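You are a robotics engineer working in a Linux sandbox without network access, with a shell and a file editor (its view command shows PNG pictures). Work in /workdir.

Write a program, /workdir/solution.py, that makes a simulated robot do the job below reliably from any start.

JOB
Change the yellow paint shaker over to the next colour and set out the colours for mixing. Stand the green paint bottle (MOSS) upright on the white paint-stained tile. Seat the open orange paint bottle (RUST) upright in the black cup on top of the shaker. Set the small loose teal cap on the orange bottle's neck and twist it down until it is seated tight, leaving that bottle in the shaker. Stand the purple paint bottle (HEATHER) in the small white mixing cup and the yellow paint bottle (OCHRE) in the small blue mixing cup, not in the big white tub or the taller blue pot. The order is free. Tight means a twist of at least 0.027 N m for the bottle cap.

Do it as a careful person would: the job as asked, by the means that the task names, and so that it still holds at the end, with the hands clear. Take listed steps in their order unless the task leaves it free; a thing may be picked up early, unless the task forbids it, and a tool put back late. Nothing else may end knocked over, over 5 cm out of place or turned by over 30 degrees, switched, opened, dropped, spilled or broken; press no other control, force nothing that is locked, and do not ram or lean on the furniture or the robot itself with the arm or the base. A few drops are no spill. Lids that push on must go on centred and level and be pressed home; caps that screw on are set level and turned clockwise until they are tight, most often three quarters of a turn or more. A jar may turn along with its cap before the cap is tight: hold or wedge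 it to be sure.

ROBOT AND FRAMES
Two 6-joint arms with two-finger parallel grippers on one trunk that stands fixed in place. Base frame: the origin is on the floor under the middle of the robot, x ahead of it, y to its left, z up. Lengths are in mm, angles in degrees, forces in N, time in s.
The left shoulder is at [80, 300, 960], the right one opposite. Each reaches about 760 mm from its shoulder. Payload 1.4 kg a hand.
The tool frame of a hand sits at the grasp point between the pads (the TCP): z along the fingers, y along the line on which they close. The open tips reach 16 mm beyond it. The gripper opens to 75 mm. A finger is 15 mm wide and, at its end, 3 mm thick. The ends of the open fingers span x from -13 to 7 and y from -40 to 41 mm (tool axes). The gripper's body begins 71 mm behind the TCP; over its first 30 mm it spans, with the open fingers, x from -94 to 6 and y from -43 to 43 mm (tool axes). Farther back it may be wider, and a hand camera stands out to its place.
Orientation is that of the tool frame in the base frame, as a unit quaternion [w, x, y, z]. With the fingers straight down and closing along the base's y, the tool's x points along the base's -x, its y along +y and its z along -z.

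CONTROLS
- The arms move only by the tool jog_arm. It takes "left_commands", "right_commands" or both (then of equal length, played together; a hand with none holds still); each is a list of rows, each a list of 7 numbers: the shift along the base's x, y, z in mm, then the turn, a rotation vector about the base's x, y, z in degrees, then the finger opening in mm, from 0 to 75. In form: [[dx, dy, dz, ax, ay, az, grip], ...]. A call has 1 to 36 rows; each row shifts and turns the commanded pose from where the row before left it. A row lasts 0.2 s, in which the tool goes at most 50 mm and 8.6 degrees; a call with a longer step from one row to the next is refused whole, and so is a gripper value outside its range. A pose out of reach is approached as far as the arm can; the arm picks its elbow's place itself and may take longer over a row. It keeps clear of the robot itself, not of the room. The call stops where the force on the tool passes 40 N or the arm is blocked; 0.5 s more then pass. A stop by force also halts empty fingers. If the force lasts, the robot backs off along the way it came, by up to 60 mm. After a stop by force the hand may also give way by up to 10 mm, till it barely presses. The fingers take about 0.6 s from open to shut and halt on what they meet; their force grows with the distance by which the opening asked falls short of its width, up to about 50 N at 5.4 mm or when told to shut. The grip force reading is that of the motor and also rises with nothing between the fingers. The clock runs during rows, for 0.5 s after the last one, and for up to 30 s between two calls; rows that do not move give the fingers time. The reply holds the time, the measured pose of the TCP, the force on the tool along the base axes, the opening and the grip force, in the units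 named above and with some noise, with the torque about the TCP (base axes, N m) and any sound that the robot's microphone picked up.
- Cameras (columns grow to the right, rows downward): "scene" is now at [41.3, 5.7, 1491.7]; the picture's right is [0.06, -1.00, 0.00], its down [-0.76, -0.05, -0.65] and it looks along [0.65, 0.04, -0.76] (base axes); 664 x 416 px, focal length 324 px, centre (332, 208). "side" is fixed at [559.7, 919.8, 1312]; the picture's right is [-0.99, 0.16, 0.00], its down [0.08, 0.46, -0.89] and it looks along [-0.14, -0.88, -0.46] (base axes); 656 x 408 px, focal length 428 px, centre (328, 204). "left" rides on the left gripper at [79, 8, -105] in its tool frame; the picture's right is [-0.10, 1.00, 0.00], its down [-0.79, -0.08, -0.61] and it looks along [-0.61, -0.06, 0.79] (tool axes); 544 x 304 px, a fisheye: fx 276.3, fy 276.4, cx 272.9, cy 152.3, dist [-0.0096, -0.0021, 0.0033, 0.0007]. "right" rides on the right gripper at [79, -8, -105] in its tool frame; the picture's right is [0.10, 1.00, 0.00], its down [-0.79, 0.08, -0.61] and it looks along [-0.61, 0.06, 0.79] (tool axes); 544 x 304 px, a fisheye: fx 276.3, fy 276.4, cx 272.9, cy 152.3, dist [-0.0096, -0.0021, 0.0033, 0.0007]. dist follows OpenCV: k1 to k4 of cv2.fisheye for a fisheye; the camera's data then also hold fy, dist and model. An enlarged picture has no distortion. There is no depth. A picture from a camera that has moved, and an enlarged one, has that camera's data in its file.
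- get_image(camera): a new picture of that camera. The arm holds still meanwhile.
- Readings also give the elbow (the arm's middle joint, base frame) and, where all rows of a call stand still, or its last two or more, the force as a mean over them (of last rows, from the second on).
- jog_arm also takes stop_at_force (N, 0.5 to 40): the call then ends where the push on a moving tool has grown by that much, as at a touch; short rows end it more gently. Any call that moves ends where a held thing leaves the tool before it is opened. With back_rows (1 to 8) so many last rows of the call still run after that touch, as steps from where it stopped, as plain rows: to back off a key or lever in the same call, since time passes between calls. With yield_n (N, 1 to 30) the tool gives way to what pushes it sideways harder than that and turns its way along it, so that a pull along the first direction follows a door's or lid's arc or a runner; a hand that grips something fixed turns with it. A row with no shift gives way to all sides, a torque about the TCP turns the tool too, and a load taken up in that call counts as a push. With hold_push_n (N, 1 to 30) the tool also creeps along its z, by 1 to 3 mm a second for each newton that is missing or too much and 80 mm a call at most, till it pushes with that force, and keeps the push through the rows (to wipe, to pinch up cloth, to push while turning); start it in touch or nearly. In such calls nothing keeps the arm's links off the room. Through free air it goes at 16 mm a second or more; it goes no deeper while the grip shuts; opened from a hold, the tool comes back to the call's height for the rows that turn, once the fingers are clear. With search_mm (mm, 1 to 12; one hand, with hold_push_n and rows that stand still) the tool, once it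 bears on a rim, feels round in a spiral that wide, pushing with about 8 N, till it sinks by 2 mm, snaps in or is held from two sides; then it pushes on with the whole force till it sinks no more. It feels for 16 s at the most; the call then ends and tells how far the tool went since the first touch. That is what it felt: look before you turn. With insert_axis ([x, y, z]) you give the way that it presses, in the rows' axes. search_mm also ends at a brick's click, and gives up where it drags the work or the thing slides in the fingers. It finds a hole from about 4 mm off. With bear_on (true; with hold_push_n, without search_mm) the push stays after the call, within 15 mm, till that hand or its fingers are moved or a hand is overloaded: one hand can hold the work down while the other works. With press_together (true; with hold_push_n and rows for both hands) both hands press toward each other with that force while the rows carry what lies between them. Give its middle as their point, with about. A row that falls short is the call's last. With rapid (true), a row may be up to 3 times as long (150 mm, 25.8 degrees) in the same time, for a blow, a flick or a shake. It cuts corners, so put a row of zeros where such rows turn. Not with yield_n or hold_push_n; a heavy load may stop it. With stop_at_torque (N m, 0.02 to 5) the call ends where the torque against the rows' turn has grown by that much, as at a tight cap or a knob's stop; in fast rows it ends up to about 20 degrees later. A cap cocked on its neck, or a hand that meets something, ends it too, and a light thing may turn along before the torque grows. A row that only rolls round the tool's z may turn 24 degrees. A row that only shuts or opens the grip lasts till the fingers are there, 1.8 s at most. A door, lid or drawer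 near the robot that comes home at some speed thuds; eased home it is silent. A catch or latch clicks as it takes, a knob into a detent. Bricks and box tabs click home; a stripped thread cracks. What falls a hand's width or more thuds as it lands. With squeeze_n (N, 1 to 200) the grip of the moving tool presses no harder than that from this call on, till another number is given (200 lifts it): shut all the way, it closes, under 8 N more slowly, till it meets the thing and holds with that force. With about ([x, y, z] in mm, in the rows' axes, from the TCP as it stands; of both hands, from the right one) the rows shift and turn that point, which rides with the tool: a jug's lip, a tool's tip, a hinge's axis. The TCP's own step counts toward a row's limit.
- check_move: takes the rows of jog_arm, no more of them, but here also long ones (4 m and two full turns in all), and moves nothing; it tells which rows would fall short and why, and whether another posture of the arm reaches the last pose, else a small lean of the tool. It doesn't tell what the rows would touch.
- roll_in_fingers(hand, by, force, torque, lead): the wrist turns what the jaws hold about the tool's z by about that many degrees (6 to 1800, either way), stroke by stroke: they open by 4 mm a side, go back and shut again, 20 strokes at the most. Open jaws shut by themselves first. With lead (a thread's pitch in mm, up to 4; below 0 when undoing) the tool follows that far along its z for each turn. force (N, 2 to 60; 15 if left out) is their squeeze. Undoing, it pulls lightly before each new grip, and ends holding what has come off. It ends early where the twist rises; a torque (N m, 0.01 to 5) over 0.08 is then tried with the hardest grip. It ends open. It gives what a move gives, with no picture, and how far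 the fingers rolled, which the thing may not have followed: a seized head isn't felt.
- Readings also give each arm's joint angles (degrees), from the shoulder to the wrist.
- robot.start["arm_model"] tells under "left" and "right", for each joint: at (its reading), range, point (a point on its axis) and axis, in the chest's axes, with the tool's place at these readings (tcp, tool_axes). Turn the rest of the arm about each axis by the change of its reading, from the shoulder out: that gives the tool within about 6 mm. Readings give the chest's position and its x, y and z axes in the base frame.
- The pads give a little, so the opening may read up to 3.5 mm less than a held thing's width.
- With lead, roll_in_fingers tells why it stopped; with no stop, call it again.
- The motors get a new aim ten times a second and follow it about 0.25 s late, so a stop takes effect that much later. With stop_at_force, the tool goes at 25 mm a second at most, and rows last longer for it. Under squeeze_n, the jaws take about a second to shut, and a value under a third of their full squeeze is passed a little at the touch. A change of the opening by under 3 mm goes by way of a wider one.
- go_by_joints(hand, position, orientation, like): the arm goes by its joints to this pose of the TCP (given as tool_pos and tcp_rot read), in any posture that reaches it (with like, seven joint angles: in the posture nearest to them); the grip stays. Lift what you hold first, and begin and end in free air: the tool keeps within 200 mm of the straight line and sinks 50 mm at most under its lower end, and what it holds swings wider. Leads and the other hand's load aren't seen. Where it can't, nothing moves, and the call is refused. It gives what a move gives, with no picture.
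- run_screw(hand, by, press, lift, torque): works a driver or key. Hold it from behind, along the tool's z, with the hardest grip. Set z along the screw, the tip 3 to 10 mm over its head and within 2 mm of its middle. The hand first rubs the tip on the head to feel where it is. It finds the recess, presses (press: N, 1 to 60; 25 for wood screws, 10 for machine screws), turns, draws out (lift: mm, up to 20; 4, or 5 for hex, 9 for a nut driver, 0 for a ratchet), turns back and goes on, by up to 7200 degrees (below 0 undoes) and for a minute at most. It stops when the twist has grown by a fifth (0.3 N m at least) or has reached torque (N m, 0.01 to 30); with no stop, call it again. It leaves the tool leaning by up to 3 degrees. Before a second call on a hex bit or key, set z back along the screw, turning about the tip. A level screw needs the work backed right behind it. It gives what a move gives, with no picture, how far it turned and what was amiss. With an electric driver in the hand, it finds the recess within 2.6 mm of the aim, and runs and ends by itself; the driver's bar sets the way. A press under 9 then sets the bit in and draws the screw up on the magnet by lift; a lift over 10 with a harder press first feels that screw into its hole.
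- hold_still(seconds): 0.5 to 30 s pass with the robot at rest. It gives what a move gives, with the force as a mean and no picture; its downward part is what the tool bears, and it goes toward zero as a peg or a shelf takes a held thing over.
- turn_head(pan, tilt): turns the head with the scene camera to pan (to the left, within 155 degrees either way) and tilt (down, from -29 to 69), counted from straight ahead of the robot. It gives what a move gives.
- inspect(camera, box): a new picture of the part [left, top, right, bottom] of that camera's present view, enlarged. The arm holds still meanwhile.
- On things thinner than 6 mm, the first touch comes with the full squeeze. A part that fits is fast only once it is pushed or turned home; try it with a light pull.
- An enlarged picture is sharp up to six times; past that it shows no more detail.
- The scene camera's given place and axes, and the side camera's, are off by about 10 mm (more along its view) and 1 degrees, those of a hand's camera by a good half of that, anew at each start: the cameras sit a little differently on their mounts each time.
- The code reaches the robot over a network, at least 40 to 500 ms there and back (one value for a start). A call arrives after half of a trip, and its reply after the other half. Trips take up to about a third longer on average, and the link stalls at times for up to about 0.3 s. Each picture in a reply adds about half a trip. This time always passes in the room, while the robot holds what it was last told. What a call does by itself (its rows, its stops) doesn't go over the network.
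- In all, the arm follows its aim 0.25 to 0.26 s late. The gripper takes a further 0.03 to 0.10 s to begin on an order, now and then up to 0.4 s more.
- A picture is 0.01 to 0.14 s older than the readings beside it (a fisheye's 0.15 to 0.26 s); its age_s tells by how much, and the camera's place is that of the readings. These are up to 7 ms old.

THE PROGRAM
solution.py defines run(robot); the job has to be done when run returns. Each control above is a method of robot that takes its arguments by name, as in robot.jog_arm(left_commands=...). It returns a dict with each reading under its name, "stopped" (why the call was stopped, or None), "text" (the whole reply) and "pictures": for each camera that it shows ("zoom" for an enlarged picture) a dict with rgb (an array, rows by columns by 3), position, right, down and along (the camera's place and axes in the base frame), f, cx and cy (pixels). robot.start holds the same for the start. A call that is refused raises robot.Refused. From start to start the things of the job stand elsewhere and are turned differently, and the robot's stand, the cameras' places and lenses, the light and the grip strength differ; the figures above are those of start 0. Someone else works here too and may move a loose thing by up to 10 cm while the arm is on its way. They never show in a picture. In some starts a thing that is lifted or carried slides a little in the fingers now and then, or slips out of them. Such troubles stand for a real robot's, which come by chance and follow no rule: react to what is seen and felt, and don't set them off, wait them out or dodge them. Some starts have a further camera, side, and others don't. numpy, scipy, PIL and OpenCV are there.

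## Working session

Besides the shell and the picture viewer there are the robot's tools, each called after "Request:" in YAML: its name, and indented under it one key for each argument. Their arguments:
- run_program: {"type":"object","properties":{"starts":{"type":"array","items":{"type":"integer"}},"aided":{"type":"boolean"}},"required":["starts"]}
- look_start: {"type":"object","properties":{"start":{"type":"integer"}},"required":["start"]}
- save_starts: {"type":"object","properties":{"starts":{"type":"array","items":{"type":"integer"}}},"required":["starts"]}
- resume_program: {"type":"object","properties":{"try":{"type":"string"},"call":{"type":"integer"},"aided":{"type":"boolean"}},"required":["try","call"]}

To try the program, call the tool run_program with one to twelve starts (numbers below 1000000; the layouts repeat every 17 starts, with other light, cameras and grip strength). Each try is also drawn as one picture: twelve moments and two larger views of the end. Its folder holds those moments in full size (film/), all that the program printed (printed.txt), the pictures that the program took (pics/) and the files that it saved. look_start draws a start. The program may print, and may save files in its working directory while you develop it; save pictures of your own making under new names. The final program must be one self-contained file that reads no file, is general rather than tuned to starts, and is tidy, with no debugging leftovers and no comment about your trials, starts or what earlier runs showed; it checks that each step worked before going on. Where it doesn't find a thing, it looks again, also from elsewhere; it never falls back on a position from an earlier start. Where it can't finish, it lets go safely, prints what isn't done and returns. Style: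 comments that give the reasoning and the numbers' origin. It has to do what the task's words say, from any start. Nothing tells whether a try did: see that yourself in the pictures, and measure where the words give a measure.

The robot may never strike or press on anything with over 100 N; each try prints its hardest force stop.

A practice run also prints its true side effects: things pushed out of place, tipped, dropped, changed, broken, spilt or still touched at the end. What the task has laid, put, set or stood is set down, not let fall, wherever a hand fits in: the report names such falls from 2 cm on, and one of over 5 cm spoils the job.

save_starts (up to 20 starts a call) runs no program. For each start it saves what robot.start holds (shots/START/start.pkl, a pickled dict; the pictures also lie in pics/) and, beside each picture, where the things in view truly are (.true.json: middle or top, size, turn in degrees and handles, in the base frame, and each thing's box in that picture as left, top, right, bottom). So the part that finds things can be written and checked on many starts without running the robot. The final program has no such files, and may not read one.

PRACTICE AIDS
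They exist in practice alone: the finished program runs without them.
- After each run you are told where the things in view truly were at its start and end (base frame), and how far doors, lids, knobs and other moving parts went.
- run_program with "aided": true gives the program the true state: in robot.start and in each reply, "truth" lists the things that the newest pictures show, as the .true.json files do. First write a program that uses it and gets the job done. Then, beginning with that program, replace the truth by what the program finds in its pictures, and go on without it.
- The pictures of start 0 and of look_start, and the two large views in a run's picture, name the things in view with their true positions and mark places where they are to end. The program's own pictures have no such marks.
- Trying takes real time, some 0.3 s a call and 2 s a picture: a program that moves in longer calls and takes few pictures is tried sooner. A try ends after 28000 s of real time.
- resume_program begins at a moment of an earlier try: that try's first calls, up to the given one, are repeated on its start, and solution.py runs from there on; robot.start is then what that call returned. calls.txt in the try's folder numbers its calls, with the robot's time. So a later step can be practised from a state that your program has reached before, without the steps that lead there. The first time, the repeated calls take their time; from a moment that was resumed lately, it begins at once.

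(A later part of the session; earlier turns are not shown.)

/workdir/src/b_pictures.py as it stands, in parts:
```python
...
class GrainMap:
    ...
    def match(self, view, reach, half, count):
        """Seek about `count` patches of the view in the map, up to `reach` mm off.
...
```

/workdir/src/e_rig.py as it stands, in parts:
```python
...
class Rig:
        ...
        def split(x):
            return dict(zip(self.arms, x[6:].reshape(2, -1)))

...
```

Request:
run_program:
  starts: [1,2,3,4,5,6]
  aided: true

```text
start 1: the program ran to its end; ended at 717 s after 497 calls; force stops 0; side effects: none; picture: runs/014_start1/film.png
truly, at the start (base frame, mm): paint bottle middle [520.0, 150.0, 900.0], turned -90.0 degrees; palette tile middle [436.0, 447.0, 803.0], turned 161.0 degrees; paint bottle middle [539.0, 321.0, 834.0], turned -29.0 degrees; paint shaker cup top [520.0, 150.0, 866.0], turned -90.0 degrees; paint bottle middle [480.0, -400.0, 834.0], turned -90.0 degrees; mixing cup middle [563.0, -339.0, 821.0], turned 23.0 degrees; paint bottle middle [480.0, -260.0, 834.0], turned -90.0 degrees; mixing cup middle [517.0, -118.0, 821.0], turned 35.0 degrees; bottle cap middle [480.0, -260.0, 863.0], turned -90.0 degrees; bottle cap middle [480.0, -400.0, 863.0], turned -90.0 degrees; bottle cap middle [460.0, 250.0, 811.0], turned -90.0 degrees; bottle cap middle [520.0, 150.0, 929.0], turned -90.0 degrees; shaker cup middle [520.0, 150.0, 865.0], slid to -0.0 (shut 0.0, open 4.0)
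truly, at the end (base frame, mm): paint bottle middle [437.0, 449.0, 841.0], turned -47.0 degrees; palette tile middle [436.0, 447.0, 803.0], turned 161.0 degrees; paint bottle middle [521.0, 152.0, 900.0], turned -66.0 degrees; paint shaker cup top [520.0, 150.0, 866.0], turned -90.0 degrees; paint bottle middle [565.0, -339.0, 838.0], turned -80.0 degrees; mixing cup middle [563.0, -339.0, 821.0], turned 23.0 degrees; paint bottle middle [517.0, -118.0, 838.0], turned -80.0 degrees; mixing cup middle [517.0, -118.0, 821.0], turned 35.0 degrees; bottle cap middle [437.0, 449.0, 870.0], turned -47.0 degrees
truly, parts that move: shaker cup slides from 0 (shut) to 4 (open) mm: -0 at the start, -0 to 0.3 on the way, -0 at the end
Setback while trying to stand the green bottle on the tile: the tile does not stay where it was.
The cap turned by 562 degrees and then held against 0.08 N m.
The job is done.

start 2: the program ran to its end; ended at 503 s after 404 calls; force stops 0; side effects: none; picture: runs/014_start2/film.png
truly, at the start (base frame, mm): paint bottle middle [520.0, 150.0, 900.0], turned -90.0 degrees; palette tile middle [506.0, 383.0, 803.0], turned 147.0 degrees; paint bottle middle [497.0, 242.0, 834.0], turned 173.0 degrees; paint shaker cup top [520.0, 150.0, 866.0], turned -90.0 degrees; paint bottle middle [480.0, -400.0, 834.0], turned -90.0 degrees; mixing cup middle [525.0, -458.0, 821.0], turned 7.0 degrees; paint bottle middle [480.0, -260.0, 834.0], turned -90.0 degrees; mixing cup middle [567.0, -119.0, 821.0], turned 49.0 degrees; bottle cap middle [460.0, 250.0, 811.0], turned -90.0 degrees; bottle cap middle [520.0, 150.0, 929.0], turned -90.0 degrees; shaker cup middle [520.0, 150.0, 865.0], slid to -0.0 (shut 0.0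, open 4.0); bottle cap middle [480.0, -260.0, 863.0], turned -90.0 degrees; paint shaker middle [520.0, 150.0, 828.0], turned -90.0 degrees; bottle cap middle [480.0, -400.0, 863.0], turned -90.0 degrees
truly, at the end (base frame, mm): paint bottle middle [505.0, 383.0, 841.0], turned -62.0 degrees; palette tile middle [506.0, 383.0, 803.0], turned 147.0 degrees; paint bottle middle [521.0, 151.0, 900.0], turned 162.0 degrees; paint shaker cup top [520.0, 150.0, 866.0], turned -90.0 degrees; paint bottle middle [526.0, -459.0, 838.0], turned -100.0 degrees; mixing cup middle [525.0, -458.0, 821.0], turned 7.0 degrees; paint bottle middle [567.0, -119.0, 838.0], turned -80.0 degrees; mixing cup middle [567.0, -119.0, 821.0], turned 49.0 degrees; bottle cap middle [526.0, -459.0, 867.0], turned -100.0 degrees; bottle cap middle [505.0, 383.0, 870.0], turned -62.0 degrees
truly, parts that move: shaker cup slides from 0 (shut) to 4 (open) mm: -0 at the start, -0 to 0.7 on the way, -0 at the end; top bench drawer unit drawer slides from 0 (shut) to 475 (open) mm: 0 at the start, 0 to 0 on the way, 0 at the end
The cap turned by 401 degrees and then held against 0.08 N m.
The job is done.

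start 3: the program ran to its end; ended at 1046 s after 729 calls; force stops 0; side effects: mix cup tipped; mix cup was pushed out of place; picture: runs/014_start3/film.png
truly, at the start (base frame, mm): paint bottle middle [520.0, 150.0, 900.0], turned -90.0 degrees; palette tile middle [479.0, 389.0, 803.0], turned -90.0 degrees; paint bottle middle [555.0, 286.0, 834.0], turned 98.0 degrees; paint shaker cup top [520.0, 150.0, 866.0], turned -90.0 degrees; paint bottle middle [480.0, -400.0, 834.0], turned -90.0 degrees; mixing cup middle [581.0, -397.0, 821.0], turned -69.0 degrees; paint bottle middle [480.0, -260.0, 834.0], turned -90.0 degrees; mixing cup middle [720.0, -229.0, 821.0], turned -42.0 degrees; bottle cap middle [480.0, -260.0, 863.0], turned -90.0 degrees; bottle cap middle [460.0, 250.0, 811.0], turned -90.0 degrees; bottle cap middle [480.0, -400.0, 863.0], turned -90.0 degrees; shaker cup middle [520.0, 150.0, 865.0], slid to -0.0 (shut 0.0, open 4.0); bottle cap middle [520.0, 150.0, 929.0], turned -90.0 degrees; paint shaker middle [520.0, 150.0, 828.0], turned -90.0 degrees; left-hand brick wing wall middle [695.0, 376.0, 806.0], turned -87.0 degrees; right-hand brick wing wall middle [690.0, 446.0, 806.0], turned -93.0 degrees
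truly, at the end (base frame, mm): paint bottle middle [480.0, 389.0, 841.0], turned -57.0 degrees; palette tile middle [479.0, 389.0, 803.0], turned -90.0 degrees; paint bottle middle [520.0, 149.0, 900.0], turned 79.0 degrees; paint shaker cup top [520.0, 150.0, 866.0], turned -90.0 degrees; paint bottle middle [581.0, -396.0, 838.0], turned -90.0 degrees; mixing cup middle [581.0, -397.0, 821.0], turned -69.0 degrees; paint bottle middle [786.0, -249.0, 814.0], turned 88.0 degrees; mixing cup middle [750.0, -247.0, 821.0], turned 60.0 degrees; bottle cap middle [480.0, 389.0, 870.0], turned -57.0 degrees
truly, parts that move: shaker cup slides from 0 (shut) to 4 (open) mm: -0 at the start, -0 to 1 on the way, -0 at the end; second bench drawer unit drawer slides from 0 (shut) to 475 (open) mm: 0 at the start, 0 to 0 on the way, 0 at the end
The cap turned by 369 degrees and then held against 0.08 N m.
Setback while trying to stand the yellow bottle in the blue cup: the yellow bottle is no longer properly in the hand.
Setback while trying to stand the yellow bottle in the blue cup: the right arm fell short.
Setback while trying to stand the yellow bottle in the blue cup: the yellow bottle is nowhere to be seen.
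Setback while trying to stand the yellow bottle in the blue cup: the yellow bottle is nowhere to be seen.
Setback while trying to stand the yellow bottle in the blue cup: the yellow bottle is nowhere to be seen.
Setback while trying to stand the yellow bottle in the blue cup: the yellow bottle is nowhere to be seen.
Not done: stand the yellow bottle in the blue cup.

start 4: the program ran to its end; ended at 641 s after 417 calls; force stops 0; side effects: none; picture: runs/014_start4/film.png
truly, at the start (base frame, mm): paint bottle middle [520.0, 200.0, 900.0], turned -90.0 degrees; palette tile middle [506.0, 527.0, 803.0], turned -151.0 degrees; paint bottle middle [552.0, 292.0, 834.0], turned 168.0 degrees; paint shaker cup top [520.0, 200.0, 866.0], turned -90.0 degrees; paint bottle middle [480.0, -350.0, 834.0], turned -90.0 degrees; mixing cup middle [596.0, -343.0, 821.0], turned -58.0 degrees; paint bottle middle [480.0, -210.0, 834.0], turned -90.0 degrees; mixing cup middle [471.0, -88.0, 821.0], turned 97.0 degrees; bottle cap middle [480.0, -350.0, 863.0], turned -90.0 degrees; bottle cap middle [480.0, -210.0, 863.0], turned -90.0 degrees; bottle cap middle [460.0, 300.0, 811.0], turned -90.0 degrees; bottle cap middle [520.0, 200.0, 929.0], turned -90.0 degrees; shaker cup middle [520.0, 200.0, 865.0], slid to -0.0 (shut 0.0, open 4.0); paint shaker middle [520.0, 200.0, 828.0], turned -90.0 degrees
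truly, at the end (base frame, mm): paint bottle middle [505.0, 527.0, 841.0], turned -50.0 degrees; palette tile middle [506.0, 527.0, 803.0], turned -151.0 degrees; paint bottle middle [517.0, 201.0, 900.0], turned 168.0 degrees; paint shaker cup top [520.0, 200.0, 866.0], turned -90.0 degrees; paint bottle middle [596.0, -342.0, 838.0], turned -90.0 degrees; mixing cup middle [596.0, -343.0, 821.0], turned -58.0 degrees; paint bottle middle [471.0, -88.0, 838.0], turned -69.0 degrees; mixing cup middle [471.0, -88.0, 821.0], turned 97.0 degrees; bottle cap middle [505.0, 527.0, 870.0], turned -50.0 degrees
truly, parts that move: shaker cup slides from 0 (shut) to 4 (open) mm: -0 at the start, -0 to 1.3 on the way, -0 at the end
Setback while trying to twist the cap tight: the orange bottle is not where it was.
The cap turned by 362 degrees and then held against 0.08 N m.
The job is done.

start 5: the program ran to its end; ended at 565 s after 378 calls; force stops 0; side effects: none; picture: runs/014_start5/film.png
truly, at the start (base frame, mm): paint bottle middle [520.0, 200.0, 900.0], turned -90.0 degrees; palette tile middle [531.0, 476.0, 803.0], turned -162.0 degrees; paint bottle middle [582.0, 313.0, 834.0], turned -118.0 degrees; paint shaker cup top [520.0, 200.0, 866.0], turned -90.0 degrees; paint bottle middle [480.0, -350.0, 834.0], turned -90.0 degrees; mixing cup middle [701.0, -294.0, 821.0], turned -134.0 degrees; paint bottle middle [480.0, -210.0, 834.0], turned -90.0 degrees; mixing cup middle [607.0, -288.0, 821.0], turned 36.0 degrees; bottle cap middle [480.0, -350.0, 863.0], turned -90.0 degrees; bottle cap middle [480.0, -210.0, 863.0], turned -90.0 degrees; bottle cap middle [460.0, 300.0, 811.0], turned -90.0 degrees; bottle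 cap middle [520.0, 200.0, 929.0], turned -90.0 degrees; shaker cup middle [520.0, 200.0, 865.0], slid to -0.0 (shut 0.0, open 4.0); paint shaker middle [520.0, 200.0, 828.0], turned -90.0 degrees
truly, at the end (base frame, mm): paint bottle middle [531.0, 475.0, 841.0], turned -58.0 degrees; palette tile middle [531.0, 476.0, 803.0], turned -162.0 degrees; paint bottle middle [521.0, 201.0, 900.0], turned -127.0 degrees; paint shaker cup top [520.0, 200.0, 866.0], turned -90.0 degrees; paint bottle middle [698.0, -295.0, 838.0], turned -89.0 degrees; mixing cup middle [701.0, -294.0, 821.0], turned -134.0 degrees; paint bottle middle [606.0, -289.0, 838.0], turned -100.0 degrees; mixing cup middle [607.0, -288.0, 821.0], turned 36.0 degrees; bottle cap middle [531.0, 475.0, 870.0], turned -58.0 degrees
truly, parts that move: shaker cup slides from 0 (shut) to 4 (open) mm: -0 at the start, -0 to 0.6 on the way, -0 at the end; second bench drawer unit drawer slides from 0 (shut) to 475 (open) mm: 0 at the start, 0 to 0 on the way, 0 at the end
The cap turned by 403 degrees and then held against 0.08 N m.
Setback while trying to stand the purple bottle in the white cup: the purple bottle is not where it was.
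The job is done.

start 6: the program ran to its end; ended at 1003 s after 620 calls; force stops 0; side effects: mix cup tipped; mix cup was pushed out of place; mix cup was pushed out of place; paint heather/cap was dropped, not set down; picture: runs/014_start6/film.png
truly, at the start (base frame, mm): paint bottle middle [520.0, 150.0, 900.0], turned -90.0 degrees; palette tile middle [408.0, 390.0, 803.0], turned -174.0 degrees; paint bottle middle [519.0, 243.0, 834.0], turned 17.0 degrees; paint shaker cup top [520.0, 150.0, 866.0], turned -90.0 degrees; paint bottle middle [480.0, -400.0, 834.0], turned -90.0 degrees; mixing cup middle [642.0, -384.0, 821.0], turned -77.0 degrees; paint bottle middle [480.0, -260.0, 834.0], turned -90.0 degrees; mixing cup middle [594.0, -219.0, 821.0], turned -31.0 degrees; bottle cap middle [460.0, 250.0, 811.0], turned -90.0 degrees; bottle cap middle [520.0, 150.0, 929.0], turned -90.0 degrees; shaker cup middle [520.0, 150.0, 865.0], slid to -0.0 (shut 0.0, open 4.0); bottle cap middle [480.0, -260.0, 863.0], turned -90.0 degrees; paint shaker middle [520.0, 150.0, 828.0], turned -90.0 degrees; bottle cap middle [480.0, -400.0, 863.0], turned -90.0 degrees
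truly, at the end (base frame, mm): paint bottle middle [408.0, 390.0, 841.0], turned -53.0 degrees; palette tile middle [408.0, 390.0, 803.0], turned -174.0 degrees; paint bottle middle [521.0, 151.0, 900.0], turned -1.0 degrees; paint shaker cup top [520.0, 150.0, 866.0], turned -90.0 degrees; paint bottle middle [653.0, -326.0, 813.0], turned 6.0 degrees; mixing cup middle [652.0, -377.0, 821.0], turned -7.0 degrees; paint bottle middle [400.0, -198.0, 813.0], turned -172.0 degrees; mixing cup middle [433.0, -197.0, 821.0], turned -24.0 degrees; bottle cap middle [408.0, 390.0, 870.0], turned -53.0 degrees
truly, parts that move: shaker cup slides from 0 (shut) to 4 (open) mm: -0 at the start, -0 to 1.7 on the way, -0 at the end; second bench drawer unit drawer slides from 0 (shut) to 475 (open) mm: 0 at the start, 0 to 0 on the way, 0 at the end
The cap turned by 391 degrees and then held against 0.08 N m.
Setback while trying to stand the purple bottle in the white cup: the right arm stopped in row 10 (right hand): the held thing left the tool; the commanded pose is now the measured one.
Setback while trying to stand the purple bottle in the white cup: the white cup is nowhere to be seen.
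Setback while trying to stand the yellow bottle in the blue cup: the right arm cannot reach along that line.
Setback while trying to stand the yellow bottle in the blue cup: no hand can take the yellow bottle from where it is to the blue cup.
Setback while trying to stand the purple bottle in the white cup: no hand can take the purple bottle from where it is to the white cup.
Setback while trying to stand the purple bottle in the white cup: the white cup is nowhere to be seen.
Setback while trying to stand the yellow bottle in the blue cup: no hand can take the yellow bottle from where it is to the blue cup.
Setback while trying to stand the yellow bottle in the blue cup: no hand can take the yellow bottle from where it is to the blue cup.
Setback while trying to stand the purple bottle in the white cup: no hand can take the purple bottle from where it is to the white cup.
Setback while trying to stand the purple bottle in the white cup: the white cup is nowhere to be seen.
Setback while trying to stand the yellow bottle in the blue cup: no hand can take the yellow bottle from where it is to the blue cup.
Setback while trying to stand the yellow bottle in the blue cup: no hand can take the yellow bottle from where it is to the blue cup.
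Not done: stand the purple bottle in the white cup; stand the yellow bottle in the blue cup.
```

```bash
cd /workdir && cat > n.sh <<'E'
#!/bin/bash
# n.sh RUN from to : notes between call numbers, without routine confirms
awk -v a=${2:-0} -v b=${3:-99999} '{n=substr($1,2)+0} n>=a&&n<=b' runs/$1/notes.txt | python3 -c "
import sys,re
L=sys.stdin.read().splitlines()
for i,l in enumerate(L):
    m=re.match(r'(\[\d+ \S+\]) confirm (.*?) ([\d.]+) \[',l)
    if m:
        same=sum(x.startswith(m[1]+' confirm') for x in L)
        if same>3 and float(m[3])>(1.55 if m[2]=='tile' else 1.25): continue
    print(l[:170].replace('array','').replace(' ]',']').replace('[ ','['))
"
E
chmod +x n.sh; grep -n "STEP\|SETBACK" runs/014_start3/notes.txt | head -12; grep -n "STEP\|SETBACK" runs/014_start6/notes.txt | head -14
```

```text
18:[51 83s] STEP stand the green bottle on the tile
51:[93 131s] STEP seat the orange bottle in the shaker
85:[133 176s] STEP set the cap on the orange bottle
118:[193 240s] STEP twist the cap tight
154:[278 407s] STEP stand the purple bottle in the white cup
187:[319 452s] STEP stand the yellow bottle in the blue cup
208:[342 485s] SETBACK the yellow bottle is no longer properly in the hand
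223:[358 496s] STEP stand the yellow bottle in the blue cup
244:[390 562s] SETBACK the right arm fell short
257:[405 570s] STEP stand the green bottle on the tile
292:[456 623s] STEP stand the yellow bottle in the blue cup
326:[500 712s] SETBACK the yellow bottle is nowhere to be seen
18:[47 75s] STEP stand the green bottle on the tile
51:[92 125s] STEP seat the orange bottle in the shaker
84:[132 167s] STEP set the cap on the orange bottle
117:[178 215s] STEP twist the cap tight
154:[273 397s] STEP stand the purple bottle in the white cup
166:[285 417s] SETBACK the right arm stopped in row 10 (right hand): the held thing left the tool; the commanded pose is now the measured one
180:[296 425s] STEP stand the purple bottle in the white cup
216:[340 517s] SETBACK the white cup is nowhere to be seen
226:[348 517s] STEP stand the yellow bottle in the blue cup
246:[372 549s] SETBACK the right arm cannot reach along that line
262:[389 570s] STEP stand the yellow bottle in the blue cup
342:[389 570s] SETBACK no hand can take the yellow bottle from where it is to the blue cup
352:[397 570s] STEP stand the purple bottle in the white cup
423:[424 640s] SETBACK no hand can take the purple bottle from where it is to the white cup
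```

```bash
cd /workdir && ./n.sh 014_start3 319 456; echo ======; ./n.sh 014_start6 273 388
```

```text
[319 452s] confirm tile 1.47 [0.11 0.38 0.] 0.00
[319 452s] STEP stand the yellow bottle in the blue cup
[319 452s] plan yellow bottle 3.26 ('right', (61, 6.5, 17.3), 60, 10)
[319 452s] travel right 0 0 25.00
[322 461s] TRUTH cap[581,-396,867]t0y-90 cap[520,149,929]t0y-108
[323 461s] reg failed right
[323 461s] confirm yellow bottle 1.18 [0.17 -0.2 0.] 0.00
[325 464s] reg right [1.37 1.22 2.41] [0.65 -1.5 2.9]
[325 464s] confirm yellow bottle 1.64 [0.09 0.31 0.] 0.00
[331 473s] gripped yellow bottle [-0.76 -0.1 -0.43] 16.80
[333 474s] TRUTH bottle[478,-260,852]t1y-91 cap[479,-260,880]t1y-91
[333 474s] in hand yellow bottle [1.19] [-1.78 -0.92 0.87] 0.82 16.80
[333 474s] travel right 0 4 14.88
[336 480s] TRUTH bottle[716,-228,884]t0y-91 cap[716,-228,912]t0y-91
[336 480s] reg failed right
[337 480s] confirm blue cup 1.12 [-0.07 0.17 0.] 0.00
[338 480s] in hand yellow bottle [1.18] [-0.26 0.07 0.03] 0.25 16.80
[339 482s] come to 55 [-1.79 0.06 51.47]
[340 485s] come to 11 [-2.3 -0.08 8.39]
[341 485s] TRUTH bottle[716,-228,841]t0y-91 cup[719,-229,821]t0y-42 cap[716,-228,869]t0y-91
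[341 485s] reg failed right
[342 485s] in hand yellow bottle [0.52 0.39 0.31 0.44 0.46 0.42] [-0.67 0.25 0.01] 0.89 16.80
[342 485s] SETBACK the yellow bottle is no longer properly in the hand
[342 485s] travel right 4 0 1.38
[345 491s] travel right 0 0 25.00
[347 496s] TRUTH bottle[786,-249,814]t97y88 cup[750,-247,821]t84y60
[358 496s] confirm tile 1.40 [-0.02 -0.61 0.] 0.00
[358 496s] confirm blue cup 0.81 [8.1 -9.79 0.] 0.00
[358 496s] seek blue cup [1.05 1.05] (([757.43, -227.28, 800.]), 0)
[358 496s] seek yellow bottle [0.59 0.61 0.46 0.41 0.52] None
[358 496s] seek yellow bottle [0.59 0.61 0.46 0.41 0.52] None
[358 496s] STEP stand the yellow bottle in the blue cup
[368 512s] seek yellow bottle [] None
[370 516s] reg left [-0.28 0.07 -1.24] [0.32 -0.04 0.2]
[372 520s] reg left [-0.49 -0.9 -0.14] [-0.23 -0.35 0.06]
[374 523s] reg left [-0.61 0.27 -0.15] [-0.84 -0.08 -0.1]
[376 526s] reg left [1.13 0.49 0.38] [0.29 0.41 0.28]
[378 530s] reg left [0. -0.23 -0.07] [0.38 0.36 0.21]
[380 534s] reg left [-0.83 -0.14 0.24] [-0.2 0.68 0.46]
[382 537s] TRUTH cap[814,-251,810]t97y88
[382 537s] reg left [-0.03 -0.17 -0.18] [-0.14 0.62 0.28]
[384 540s] reg left [0.5 -0.85 -0.48] [0.36 -0.22 -0.2]
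[385 546s] seek yellow bottle [] None
[385 546s] seek yellow bottle [] None
[385 546s] seek yellow bottle [] None
[385 546s] seek yellow bottle [] None
[385 546s] seek yellow bottle [] None
[385 546s] seek yellow bottle [0.71 0.59 0.67] None
[385 546s] seek yellow bottle [] None
[385 546s] seek yellow bottle [] None
[387 555s] reg right [-0.7 1.34 -2.63] [-0.22 -1.4 0.27]
[389 559s] reg right [0.35 1.22 0.72] [0.13 -0.19 0.99]
[390 562s] SETBACK the right arm fell short
[392 566s] travel right 0 0 25.00
[405 570s] confirm tile 1.29 [0.48 -0.03 0.] 0.00
[405 570s] confirm blue cup 1.03 [0.09 -0.75 0.] 0.00
[405 570s] seek tile [1.22 0.82 1.07 1.1 1.21] None
[405 570s] seek blue cup [0.63 1.05] None
[405 570s] seek yellow bottle [0.58 0.52 0.52 0.6 0.65] None
[405 570s] STEP stand the green bottle on the tile
[415 585s] seek tile [1.34 0.7 1.76 1.68 0.81] (([473.51, 398.32, 800.]), 0)
[415 585s] plan green bottle 0.70 ('left', (34, 6.5, 25), 38, 12)
[415 585s] travel left 0 0 25.00
[419 591s] reg left [0.1 0.34 1.4] [0.45 0.12 1.2]
[419 591s] confirm green bottle 1.26 [-0.05 -0.1 0.] 0.00
[421 594s] reg left [-0.17 -0.24 -0.31] [0.24 0.07 0.89]
[421 594s] confirm green bottle 1.38 [0.1 -0.08 0.] 0.00
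[424 600s] gripped green bottle [-1.09 -0.11 0.1] 24.20
[426 602s] TRUTH bottle[476,387,858]t1y-57 cap[477,387,886]t1y-57
[426 602s] in hand green bottle [0.84 1.03 1.03 1.03 1.04 1.03] [-3.55 -0.92 -0.75] 1.24 24.20
[426 602s] travel left 0 0 13.89
[428 604s] TRUTH bottle[481,390,860]t1y-57 cap[481,390,888]t1y-57
[428 604s] reg left [0.66 -0.24 0.35] [0.89 -0.13 1.25]
[429 604s] confirm tile 1.63 [-3.19 -0.74 0.] 0.00
[430 604s] in hand green bottle [1.17] [0.04 0.05 -0.04] 0.07 24.20
[431 606s] come to 20 [-1.51 0.89 17.71]
[434 610s] come to 11 [-2.11 0.28 8.79]
[435 610s] TRUTH bottle[477,389,850]t0y-57 cap[477,389,878]t0y-57
[435 610s] reg left [-0.26 -0.28 -0.61] [0.59 -0.2 0.64]
[436 610s] in hand green bottle [1.13] [-0.02 -0.03 0.02] 0.00 24.20
[440 615s] come to 4 [0.7 0.12 3.65]
[441 616s] come to 1 [-0.85 -0.22 -0.37]
[443 620s] travel left 0 0 25.00
[445 623s] TRUTH bottle[479,389,841]t0y-57 cap[479,389,870]t0y-57
[456 623s] confirm tile 1.37 [-0.45 1.67 0.] 0.00
[456 623s] seek blue cup [0.95 1.06] (([757.47, -228.71, 800.]), 0)
[456 623s] seek yellow bottle [0.61 0.51 0.51 0.52 0.64] None
[456 623s] seek yellow bottle [0.61 0.51 0.51 0.52 0.64] None
[456 623s] STEP stand the yellow bottle in the blue cup
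======
[273 397s] STEP stand the purple bottle in the white cup
[273 397s] plan purple bottle 2.53 ('right', (61, 6.5, 17.3), 38, -10)
[273 397s] travel right 0 0 25.00
[277 404s] reg right [2.5 -1.14 1.87] [2.97 0.63 1.01]
[277 404s] confirm purple bottle 1.59 [-0.13 0.21 0.] 0.00
[279 407s] reg right [0.16 -1.99 0.03] [3.13 -1.36 1.04]
[279 407s] confirm purple bottle 1.58 [0.08 0.02 0.] 0.00
[282 412s] gripped purple bottle [-0.78 -0.3 0.43] 16.70
[284 414s] TRUTH bottle[477,-398,851]t1y-90 cap[477,-398,880]t1y-90
[284 414s] in hand purple bottle [1.18] [-2.35 -0.83 1.59] 1.29 16.70
[284 414s] travel right 0 4 15.29
[285 417s] STOPPED stopped in row 10 (right hand): the held thing left the tool; the commanded pose is now the measured one
[285 417s] SETBACK the right arm stopped in row 10 (right hand): the held thing left the tool; the commanded pose is now the measured one
[287 421s] travel right 0 0 25.00
[289 425s] TRUTH bottle[653,-326,813]t94y6 cup[652,-377,821]t84y-7
[296 425s] confirm tile 1.42 [0.68 -0.58 0.] 0.00
[296 425s] confirm white cup 0.91 [-4.39 10.56 0.] 0.00
[296 425s] seek white cup [0. 0.77 0. 0.73 0.89] None
[296 425s] seek purple bottle [0.48 0. 1.57 0.63 1.57 1.57 1.57] (([642.74, -364.42, 819.68]), 94)
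[296 425s] seek white cup [0.77 0. 0.73 0.91 0.89] None
[296 425s] STEP stand the purple bottle in the white cup
[306 453s] seek white cup [0.67 0.69 0.6 0.79] None
[308 456s] TRUTH cap[521,151,929]t0y-70
[308 456s] reg left [-1.64 -1.31 2.09] [-0.63 0.86 -0.18]
[310 459s] reg left [0.77 -0.42 0.46] [0.14 0.44 0.28]
[312 462s] reg left [-0.7 -0.25 -1.15] [-0.53 0.5 -0.87]
[314 465s] reg left [0.32 -0.08 0.04] [-0.22 0.41 -0.83]
[316 469s] reg left [0.44 -0.18 1.46] [0.22 0.24 0.63]
[318 472s] reg left [0.18 -0.45 -0.08] [0.55 0.04 0.54]
[320 476s] TRUTH cap[652,-297,811]t94y6
[320 476s] reg left [-0.01 0.23 -0.06] [0.43 0.16 0.48]
[322 478s] reg left [-0.64 -0.88 -1.7] [-0.21 -0.73 -1.22]
[323 484s] seek white cup [0.5 0.65 0.65 0.65 0.62] None
[323 484s] seek white cup [0.44 0.76 0.31 0.79 0.76] None
[323 484s] seek white cup [0.46 0.58 0.6 0.58 0.66] None
[323 484s] seek white cup [0.45 0.47 0.76] None
[323 484s] seek white cup [0.47 0.45 0.45 0.55 0.] None
[323 484s] seek white cup [0.5 0. 0.36 0.71 0.57] None
[323 484s] seek white cup [0.46 0.52 0.74 0.44 0.54] None
[323 484s] seek white cup [0.54 0.45 0.7 0.57 0.62] None
[325 490s] reg right [-2.59 1.71 -0.66] [0.31 -0.85 0.39]
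[327 493s] reg right [0.17 0.31 -0.16] [0.47 -0.53 0.23]
[329 496s] reg right [0.81 0.26 -0.33] [1.29 -0.46 -0.1]
[331 499s] reg right [-0.61 0.19 0.67] [0.76 -0.59 0.57]
[333 502s] reg right [0.33 0.51 0.05] [1.22 -0.36 0.63]
[335 506s] reg right [-1.35 0.03 0.9] [0.21 -0.94 1.53]
[337 509s] reg right [0.38 1.11 -1.48] [0.96 -0.25 0.05]
[339 512s] reg right [-0.82 0.15 -0.99] [0.14 -0.09 -0.93]
[340 517s] seek white cup [0.96 0.96 0.6 0.96 0.74] None
[340 517s] seek white cup [0.55 0.91 0.87 0.94 0.78] None
[340 517s] seek white cup [0.7 0.87 0.89 0.08 0.93] None
[340 517s] seek white cup [0.73 0. 0.58 0.66 0.86] None
[340 517s] seek white cup [0.54 0.67 0.7 0.72 0.98] None
[340 517s] seek white cup [0. 0. 0.61 0.51 0.61] None
[340 517s] seek white cup [0.8 0.71 0.71 0.8] None
[340 517s] seek white cup [0.51 0.61 0.59 0.71 0.57] None
[340 517s] SETBACK the white cup is nowhere to be seen
[348 517s] confirm shaker 1.13 [1.47 0.29 0.] 0.00
[348 517s] seek white cup [0.67 0.94 0.73 0.76 0.89] None
[348 517s] STEP stand the yellow bottle in the blue cup
[348 517s] plan yellow bottle 2.53 ('right', (61, 6.5, 17.3), 38, 10)
[348 517s] travel right 0 0 25.00
[352 528s] reg right [2.26 0.74 1.73] [2.44 0.14 0.8]
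[352 528s] confirm yellow bottle 1.45 [-0.1 0.1 0.] 0.00
[354 531s] reg right [1.3 0.13 -0.18] [3.74 0.27 0.62]
[354 531s] confirm yellow bottle 1.48 [0.05 0.16 0.] 0.00
[361 539s] gripped yellow bottle [-0.02 0.34 -0.32] 16.70
[363 541s] TRUTH bottle[479,-259,852]t0y-90 cap[479,-259,880]t0y-90
[363 541s] in hand yellow bottle [1.08] [-2.07 -0.58 1.02] 0.45 16.70
[363 541s] travel right 0 4 16.28
[366 545s] TRUTH bottle[595,-219,889]t0y-90 cap[595,-219,918]t0y-90
[366 545s] reg right [-1.51 0.39 -0.81] [2.31 0.07 -0.19]
[367 545s] confirm blue cup 1.37 [-0.03 -0.04 0.] 0.00
[368 545s] in hand yellow bottle [1.09] [-0.11 -0.04 0.1] 0.10 16.70
[369 547s] come to 55 [0.2 0.98 54.02]
[370 549s] come to 11 [-1.32 0.41 9.62]
[371 549s] TRUTH bottle[595,-218,846]t0y-90 cap[595,-218,874]t0y-90
[371 549s] reg right [0.57 0.28 0.27] [2.88 0.36 0.08]
[372 549s] in hand yellow bottle [0.65 0.6 0.47 0.63 0.57 0.67] [43.22 6.14 39.26] 68.69 16.70
[372 549s] SETBACK the right arm cannot reach along that line
[372 549s] travel right 4 4 1.13
[380 566s] travel right 0 0 25.00
[382 570s] TRUTH bottle[400,-198,813]t90y-172 cup[433,-197,821]t0y-24
```

```bash
cd /workdir && ./n.sh 014_start1 47 135 | grep -v TRUTH | cut -c1-130; echo ======; grep "stroke\|come to\|cap gap\|close in" runs/014_start1/notes.txt | sed -n 9,36p
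```

```text
[47 80s] calibration shots right 8
[47 80s] calibrated left [-1.63 0.46 0.82 1.59 -1.18 -1.71 10.81 6.29 -4.02 -0.3 -0.34 0.47 1.1 -0.52 -1.92 0.32 -1.03 0.]
[47 80s] calibrated right [1.85 0.9 0.31 -2.09 1.46 0.31 -9.11 5.47 2.29 0.47 -0.14 -0.05 -1.1 0.35 -0.02 0.03 -1.25 0.]
[47 80s] head [-7.73 -2.4 -10.88 -0.4 -0.96 -0.77] rms 1.04 tips [1.59 0.68 0.75 -1.51 1. 0.75 0.38 -0.97]
[47 80s] seek shaker [0.64 0.42 0.89 0.85 1.32] (([515.71, 160.15, 800.]), 0)
[47 80s] seek tile [1.25 1.22 1.58 1.58 1.57] (([424.57, 452.78, 800.]), 0)
[47 80s] seek white cup [0.89 0.75 0.88 1.6 1.6] (([569.88, -326.91, 800.]), 0)
[47 80s] seek blue cup [1.54 1.54] (([518.19, -107.62, 800.]), 0)
[47 80s] seek green bottle [1.61] (([514.62, 159.84, 866.]), 0)
[47 80s] seek purple bottle [0.46 0.54 0.76 0. 1.49] (([488.76, -390.02, 800.]), 0)
[47 80s] seek yellow bottle [1.45 1.45] (([485.15, -250.3 , 800.]), 0)
[47 80s] seek orange bottle [0.72 0.65 0.68 1.41] (([529.66, 331.02, 800.]), 0)
[47 80s] seek cap [1.73] (([452.35, 258. , 800.]), 0)
[47 80s] STEP stand the green bottle on the tile
[47 80s] plan green bottle 1.02 ('left', (61, 6.5, 17.3), 38, -20)
[47 80s] travel left 0 0 25.00
[51 93s] reg left [0.55 0.19 1.57] [0.45 -0.14 1.57]
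[51 93s] confirm green bottle 1.53 [-0.04 0.08 0.] 0.00
[53 96s] reg left [-0.32 -0.94 0.52] [0.41 -0.15 2.1]
[53 96s] confirm green bottle 1.61 [-0.02 -0.14 0.] 0.00
[56 102s] gripped green bottle [-0.65 0.39 -0.94] 15.60
[58 104s] in hand green bottle [1.17] [-0.81 1.29 1.17] 1.08 15.60
[58 104s] travel left 0 4 17.01
[61 109s] reg left [0.59 0.93 -1.02] [1.12 0.48 1.08]
[62 109s] confirm tile 1.31 [-0.77 2.72 0.] 0.00
[71 112s] seek tile [1.18 1.18 1.59 1.62 1.62] (([422.99, 453.33, 800.]), 0)
[71 112s] travel left 0 0 17.01
[73 119s] reg left [-0.08 -0.22 0.23] [1. 0.34 1.31]
[74 119s] confirm tile 1.23 [1.25 0.93 0.] 0.00
[83 122s] seek tile [1.21 1.19 1.44 1.49 1.5] (([423.31, 453.25, 800.]), 0)
[83 122s] travel left 0 0 17.01
[85 128s] reg left [-0.06 0.08 -0.17] [0.94 0.41 1.13]
[86 128s] confirm tile 1.33 [0.49 2.03 0.] 0.00
[95 131s] confirm shaker 1.14 [2.86 0.65 0.] 0.00
[95 131s] seek tile [1.25 1.19 1.61 1.61 1.61] (([422.99, 453.32, 800.]), 0)
[95 131s] SETBACK the tile does not stay where it was
[95 131s] travel left 0 0 17.00
[101 149s] travel left 0 0 12.11
[110 152s] STEP stand the green bottle on the tile
[110 152s] plan green bottle 0.60 ('left', (34, 13, 25), 38, 0)
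[110 152s] travel left 0 0 25.00
[114 161s] reg left [0.61 -0.32 1.42] [1.54 0.41 2.56]
[114 161s] confirm green bottle 1.45 [-0.09 -0.15 0.] 0.00
[116 164s] reg left [-0.4 -0.22 -0.85] [1.14 0.4 1.71]
[116 164s] confirm green bottle 1.38 [0.11 0.01 0.] 0.00
[122 173s] gripped green bottle [-0.56 -0.16 -0.41] 24.10
[124 174s] in hand green bottle [1.16] [-2.24 -0.21 0.35] 0.20 24.10
[124 174s] travel left 0 0 15.85
[126 177s] reg left [0.19 0.01 -0.63] [1.33 0.4 1.07]
[127 177s] confirm tile 1.35 [-0.11 3.07 0.] 0.00
[128 177s] in hand green bottle [1.16] [-0.22 -0.06 0.03] 0.26 24.10
[129 180s] come to 20 [-1.76 -1.38 16.56]
[133 184s] come to 11 [-1.9 0.79 9.17]
[134 184s] reg left [-0.19 0.03 -0.36] [1.18 0.34 0.71]
[135 184s] in hand green bottle [1.16] [-0.01 0.01 -0.] 0.12 24.10
======
[205 270s] come to 35 [-1.64 -0.72 32.95]
[206 272s] come to 11 [-0.58 0.31 8.54]
[212 277s] come to 4 [-0.19 -0.29 2.59]
[213 278s] come to 1 [ 0.69 -0.5 1.68]
[242 314s] come to 30 [-0.64 -1.8 27.95]
[243 316s] come to 11 [-0.67 0.17 8.82]
[250 322s] come to 4 [-0.24 -0.29 2.78]
[251 323s] come to 1 [-0.2 -0.2 0.59]
[267 345s] close in right 0.89 [ 1.02 -0.71 0.18] [0. 0. 0.]
[269 348s] close in right 0.95 [-0.62 -0.11 0.13] [-0.92 0.14 -0.29]
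[276 359s] close in left 0.81 [-1.2 0.53 -0.95] [ 0.36 -0.28 0.9 ]
[278 362s] close in left 0.87 [-0.53 -0.11 0.68] [ 1.06 -0.41 2.04]
[286 378s] stroke 49.40 0 16.30 23.80 [ 0.92 0.19 -0.36]
[295 396s] stroke 99.20 0 16.00 23.80 [ 0.43 -0.43 0.5 ]
[300 412s] stroke 148.63 0 16.30 23.80 [ 0.13 -0.32 0.13]
[305 426s] stroke 198.24 0 16.70 23.80 [-0.17 -1.7 -0.28]
[314 446s] stroke 247.83 0 16.70 23.80 [ 0.12 -0.23 -0.14]
[321 462s] stroke 297.12 0 16.70 23.80 [ 0.12 -0.42 0.49]
[331 481s] stroke 347.02 0 17.00 23.80 [-0.04 -2.12 0.87]
[338 493s] stroke 356.40 1 16.70 23.80 [ 1.82 0.62 -0.29]
[348 509s] stroke 405.30 0 16.70 23.80 [-0.12 1.17 -1.14]
[353 517s] stroke 408.31 1 16.70 23.80 [ 0.03 2.29 -0.88]
[358 529s] stroke 457.76 0 16.70 23.80 [-0.28 0.93 0.77]
[365 547s] stroke 507.36 0 16.70 23.80 [0.12 1.13 1.11]
[371 556s] stroke 509.65 1 16.70 23.80 [1. 2.12 0.05]
[376 567s] stroke 558.63 0 16.70 23.80 [-0.5 1.25 0.38]
[380 575s] stroke 560.03 1 16.70 23.80 [-0.05 2.52 -1.33]
[386 582s] stroke 561.56 2 16.70 23.80 [ 1.47 1.66 -0.8 ]
```

```bash
cd /workdir && grep -B12 -A14 SETBACK runs/014_start4/notes.txt | cut -c1-150; echo =====;  grep -B8 -A3 SETBACK runs/014_start5/notes.txt | cut -c1-150; cat > ev.py <<'E'
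import sys,re,glob,collections,numpy as np
D=collections.defaultdict(list)
for pat in sys.argv[1:]:
  for f in sorted(glob.glob(f'/workdir/runs/{pat}*/notes.txt')):
    for l in open(f):
        m=re.match(r'\[(\d+) \S+\] confirm (.*?) ([\d.]+) \[',l)
        if m: D[m[2]].append((float(m[3]),f.split('/')[-2].replace('start','')+':'+m[1]))
for k,v in D.items():
    v.sort(); print(k,len(v),np.percentile([x for x,_ in v],[5,25,50,75]).round(2),' '.join(f'{x}@{w}' for x,w in v[:6]))
E
python3 ev.py 013 014_start[1245]
```

```text
[160 224s] confirm cap 1.77 [4.75 0.52 0. ] 0.00
[160 224s] STEP twist the cap tight
[160 224s] twist plan (np.float64(1.5878633479171225), 100, -35, -85)
[160 224s] travel right 0 20 25.00
[164 238s] TRUTH cap[523,199,933]t0y-100
[164 238s] confirm orange bottle 1.56 [-0.07 -0.03 0. ] 0.00
[165 238s] close in right 0.95 [ 2.21 -0.6 1.72] [0. 0. 0.]
[167 241s] close in right 0.88 [-0.79 0.65 -0.07] [-2.11 0.18 -1.82]
[173 249s] travel left 0 0 25.00
[176 255s] TRUTH bottle[517,200,900]t0y168 cap[517,199,930]t0y-103
[176 255s] confirm orange bottle 1.04 [-3.47 -0.2 0. ] 0.00
[176 255s] seek orange bottle [1.04 0.88 0.88 0.9 0.83 0.87] None
[176 255s] SETBACK the orange bottle is not where it was
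[180 267s] travel left 0 0 25.00
[181 272s] travel right 8 8 25.00
[190 282s] confirm shaker 1.13 [3.02 1.43 0. ] 0.00
[190 282s] confirm tile 1.65 [ 0.06 -0.05 0. ] 0.00
[190 282s] confirm white cup 1.62 [-0.04 -0.11 0. ] 0.00
[190 282s] confirm blue cup 1.46 [-0.03 -0.08 0. ] 0.00
[190 282s] confirm green bottle 1.46 [ 0.01 -0.11 0. ] 0.00
[190 282s] confirm purple bottle 1.51 [ 0.07 -0.09 0. ] 0.00
[190 282s] confirm yellow bottle 1.45 [-0. -0.09 0. ] 0.00
[190 282s] confirm cap 1.69 [-7.92 -0.61 0. ] 0.00
[190 282s] seek orange bottle [0.83 1.58] (array([501.9 , 203.24, 866. ]), 0)
[190 282s] STEP seat the orange bottle in the shaker
[190 282s] plan orange bottle 1.66 ('left', (34, 6.5, 25), 15, -10)
[190 282s] travel left 0 0 25.00
=====
[255 416s] STEP stand the purple bottle in the white cup
[255 416s] plan purple bottle 3.33 ('right', (61, 6.5, 17.3), 60, 0)
[255 416s] travel right 0 0 25.00
[259 424s] reg failed right
[259 424s] confirm purple bottle 1.14 [-0.07 0.12 0. ] 0.00
[261 427s] reg failed right
[261 427s] confirm purple bottle 1.05 [ 8.55 1.27 -2.45] 11.36
[261 427s] seek purple bottle [0.88 1.53 1.53] (array([ 478.27, -338.05, 796.25]), 0)
[261 427s] SETBACK the purple bottle is not where it was
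[263 432s] travel right 0 0 25.00
[270 436s] confirm shaker 1.43 [-0.05 0.01 0. ] 0.00
[270 436s] confirm tile 1.75 [-0.24 0.65 0. ] 0.00
green bottle 76 [1.38 1.4  1.46 1.47] 1.38@013_0:295 1.38@013_0:355 1.38@013_0:379 1.38@013_0:427 1.38@014_1:116 1.38@014_1:224
tile 71 [1.35 1.46 1.59 1.76] 1.23@014_1:74 1.31@014_1:62 1.33@014_1:86 1.35@013_9:59 1.35@014_1:127 1.35@014_4:254
shaker 74 [1.15 1.33 1.37 1.41] 1.13@014_4:190 1.14@014_1:95 1.14@014_4:122 1.15@014_1:224 1.15@014_4:160 1.17@013_9:175
white cup 69 [1.45 1.59 1.62 1.63] 1.33@014_2:299 1.35@014_1:426 1.43@014_4:237 1.44@014_5:294 1.47@014_4:254 1.51@014_2:128
blue cup 69 [1.39 1.52 1.54 1.61] 1.15@014_4:272 1.24@014_2:361 1.25@014_1:472 1.39@014_1:497 1.39@014_5:344 1.44@014_4:297
purple bottle 75 [1.49 1.5  1.52 1.54] 1.05@014_5:261 1.1@014_5:274 1.14@014_5:259 1.48@014_1:224 1.49@013_9:315 1.49@013_9:351
yellow bottle 73 [1.44 1.45 1.46 1.5 ] 1.41@014_2:279 1.42@014_2:128 1.42@014_2:169 1.43@014_2:84 1.44@013_9:345 1.44@013_9:357
orange bottle 102 [1.28 1.43 1.56 1.58] 1.04@014_4:176 1.24@013_0:92 1.24@014_4:89 1.26@014_1:262 1.27@014_5:86 1.28@014_2:88
cap 74 [1.61 1.72 1.73 1.78] 1.52@013_9:145 1.54@014_1:194 1.58@013_0:136 1.6@014_2:134 1.62@014_4:128 1.66@014_5:121
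```

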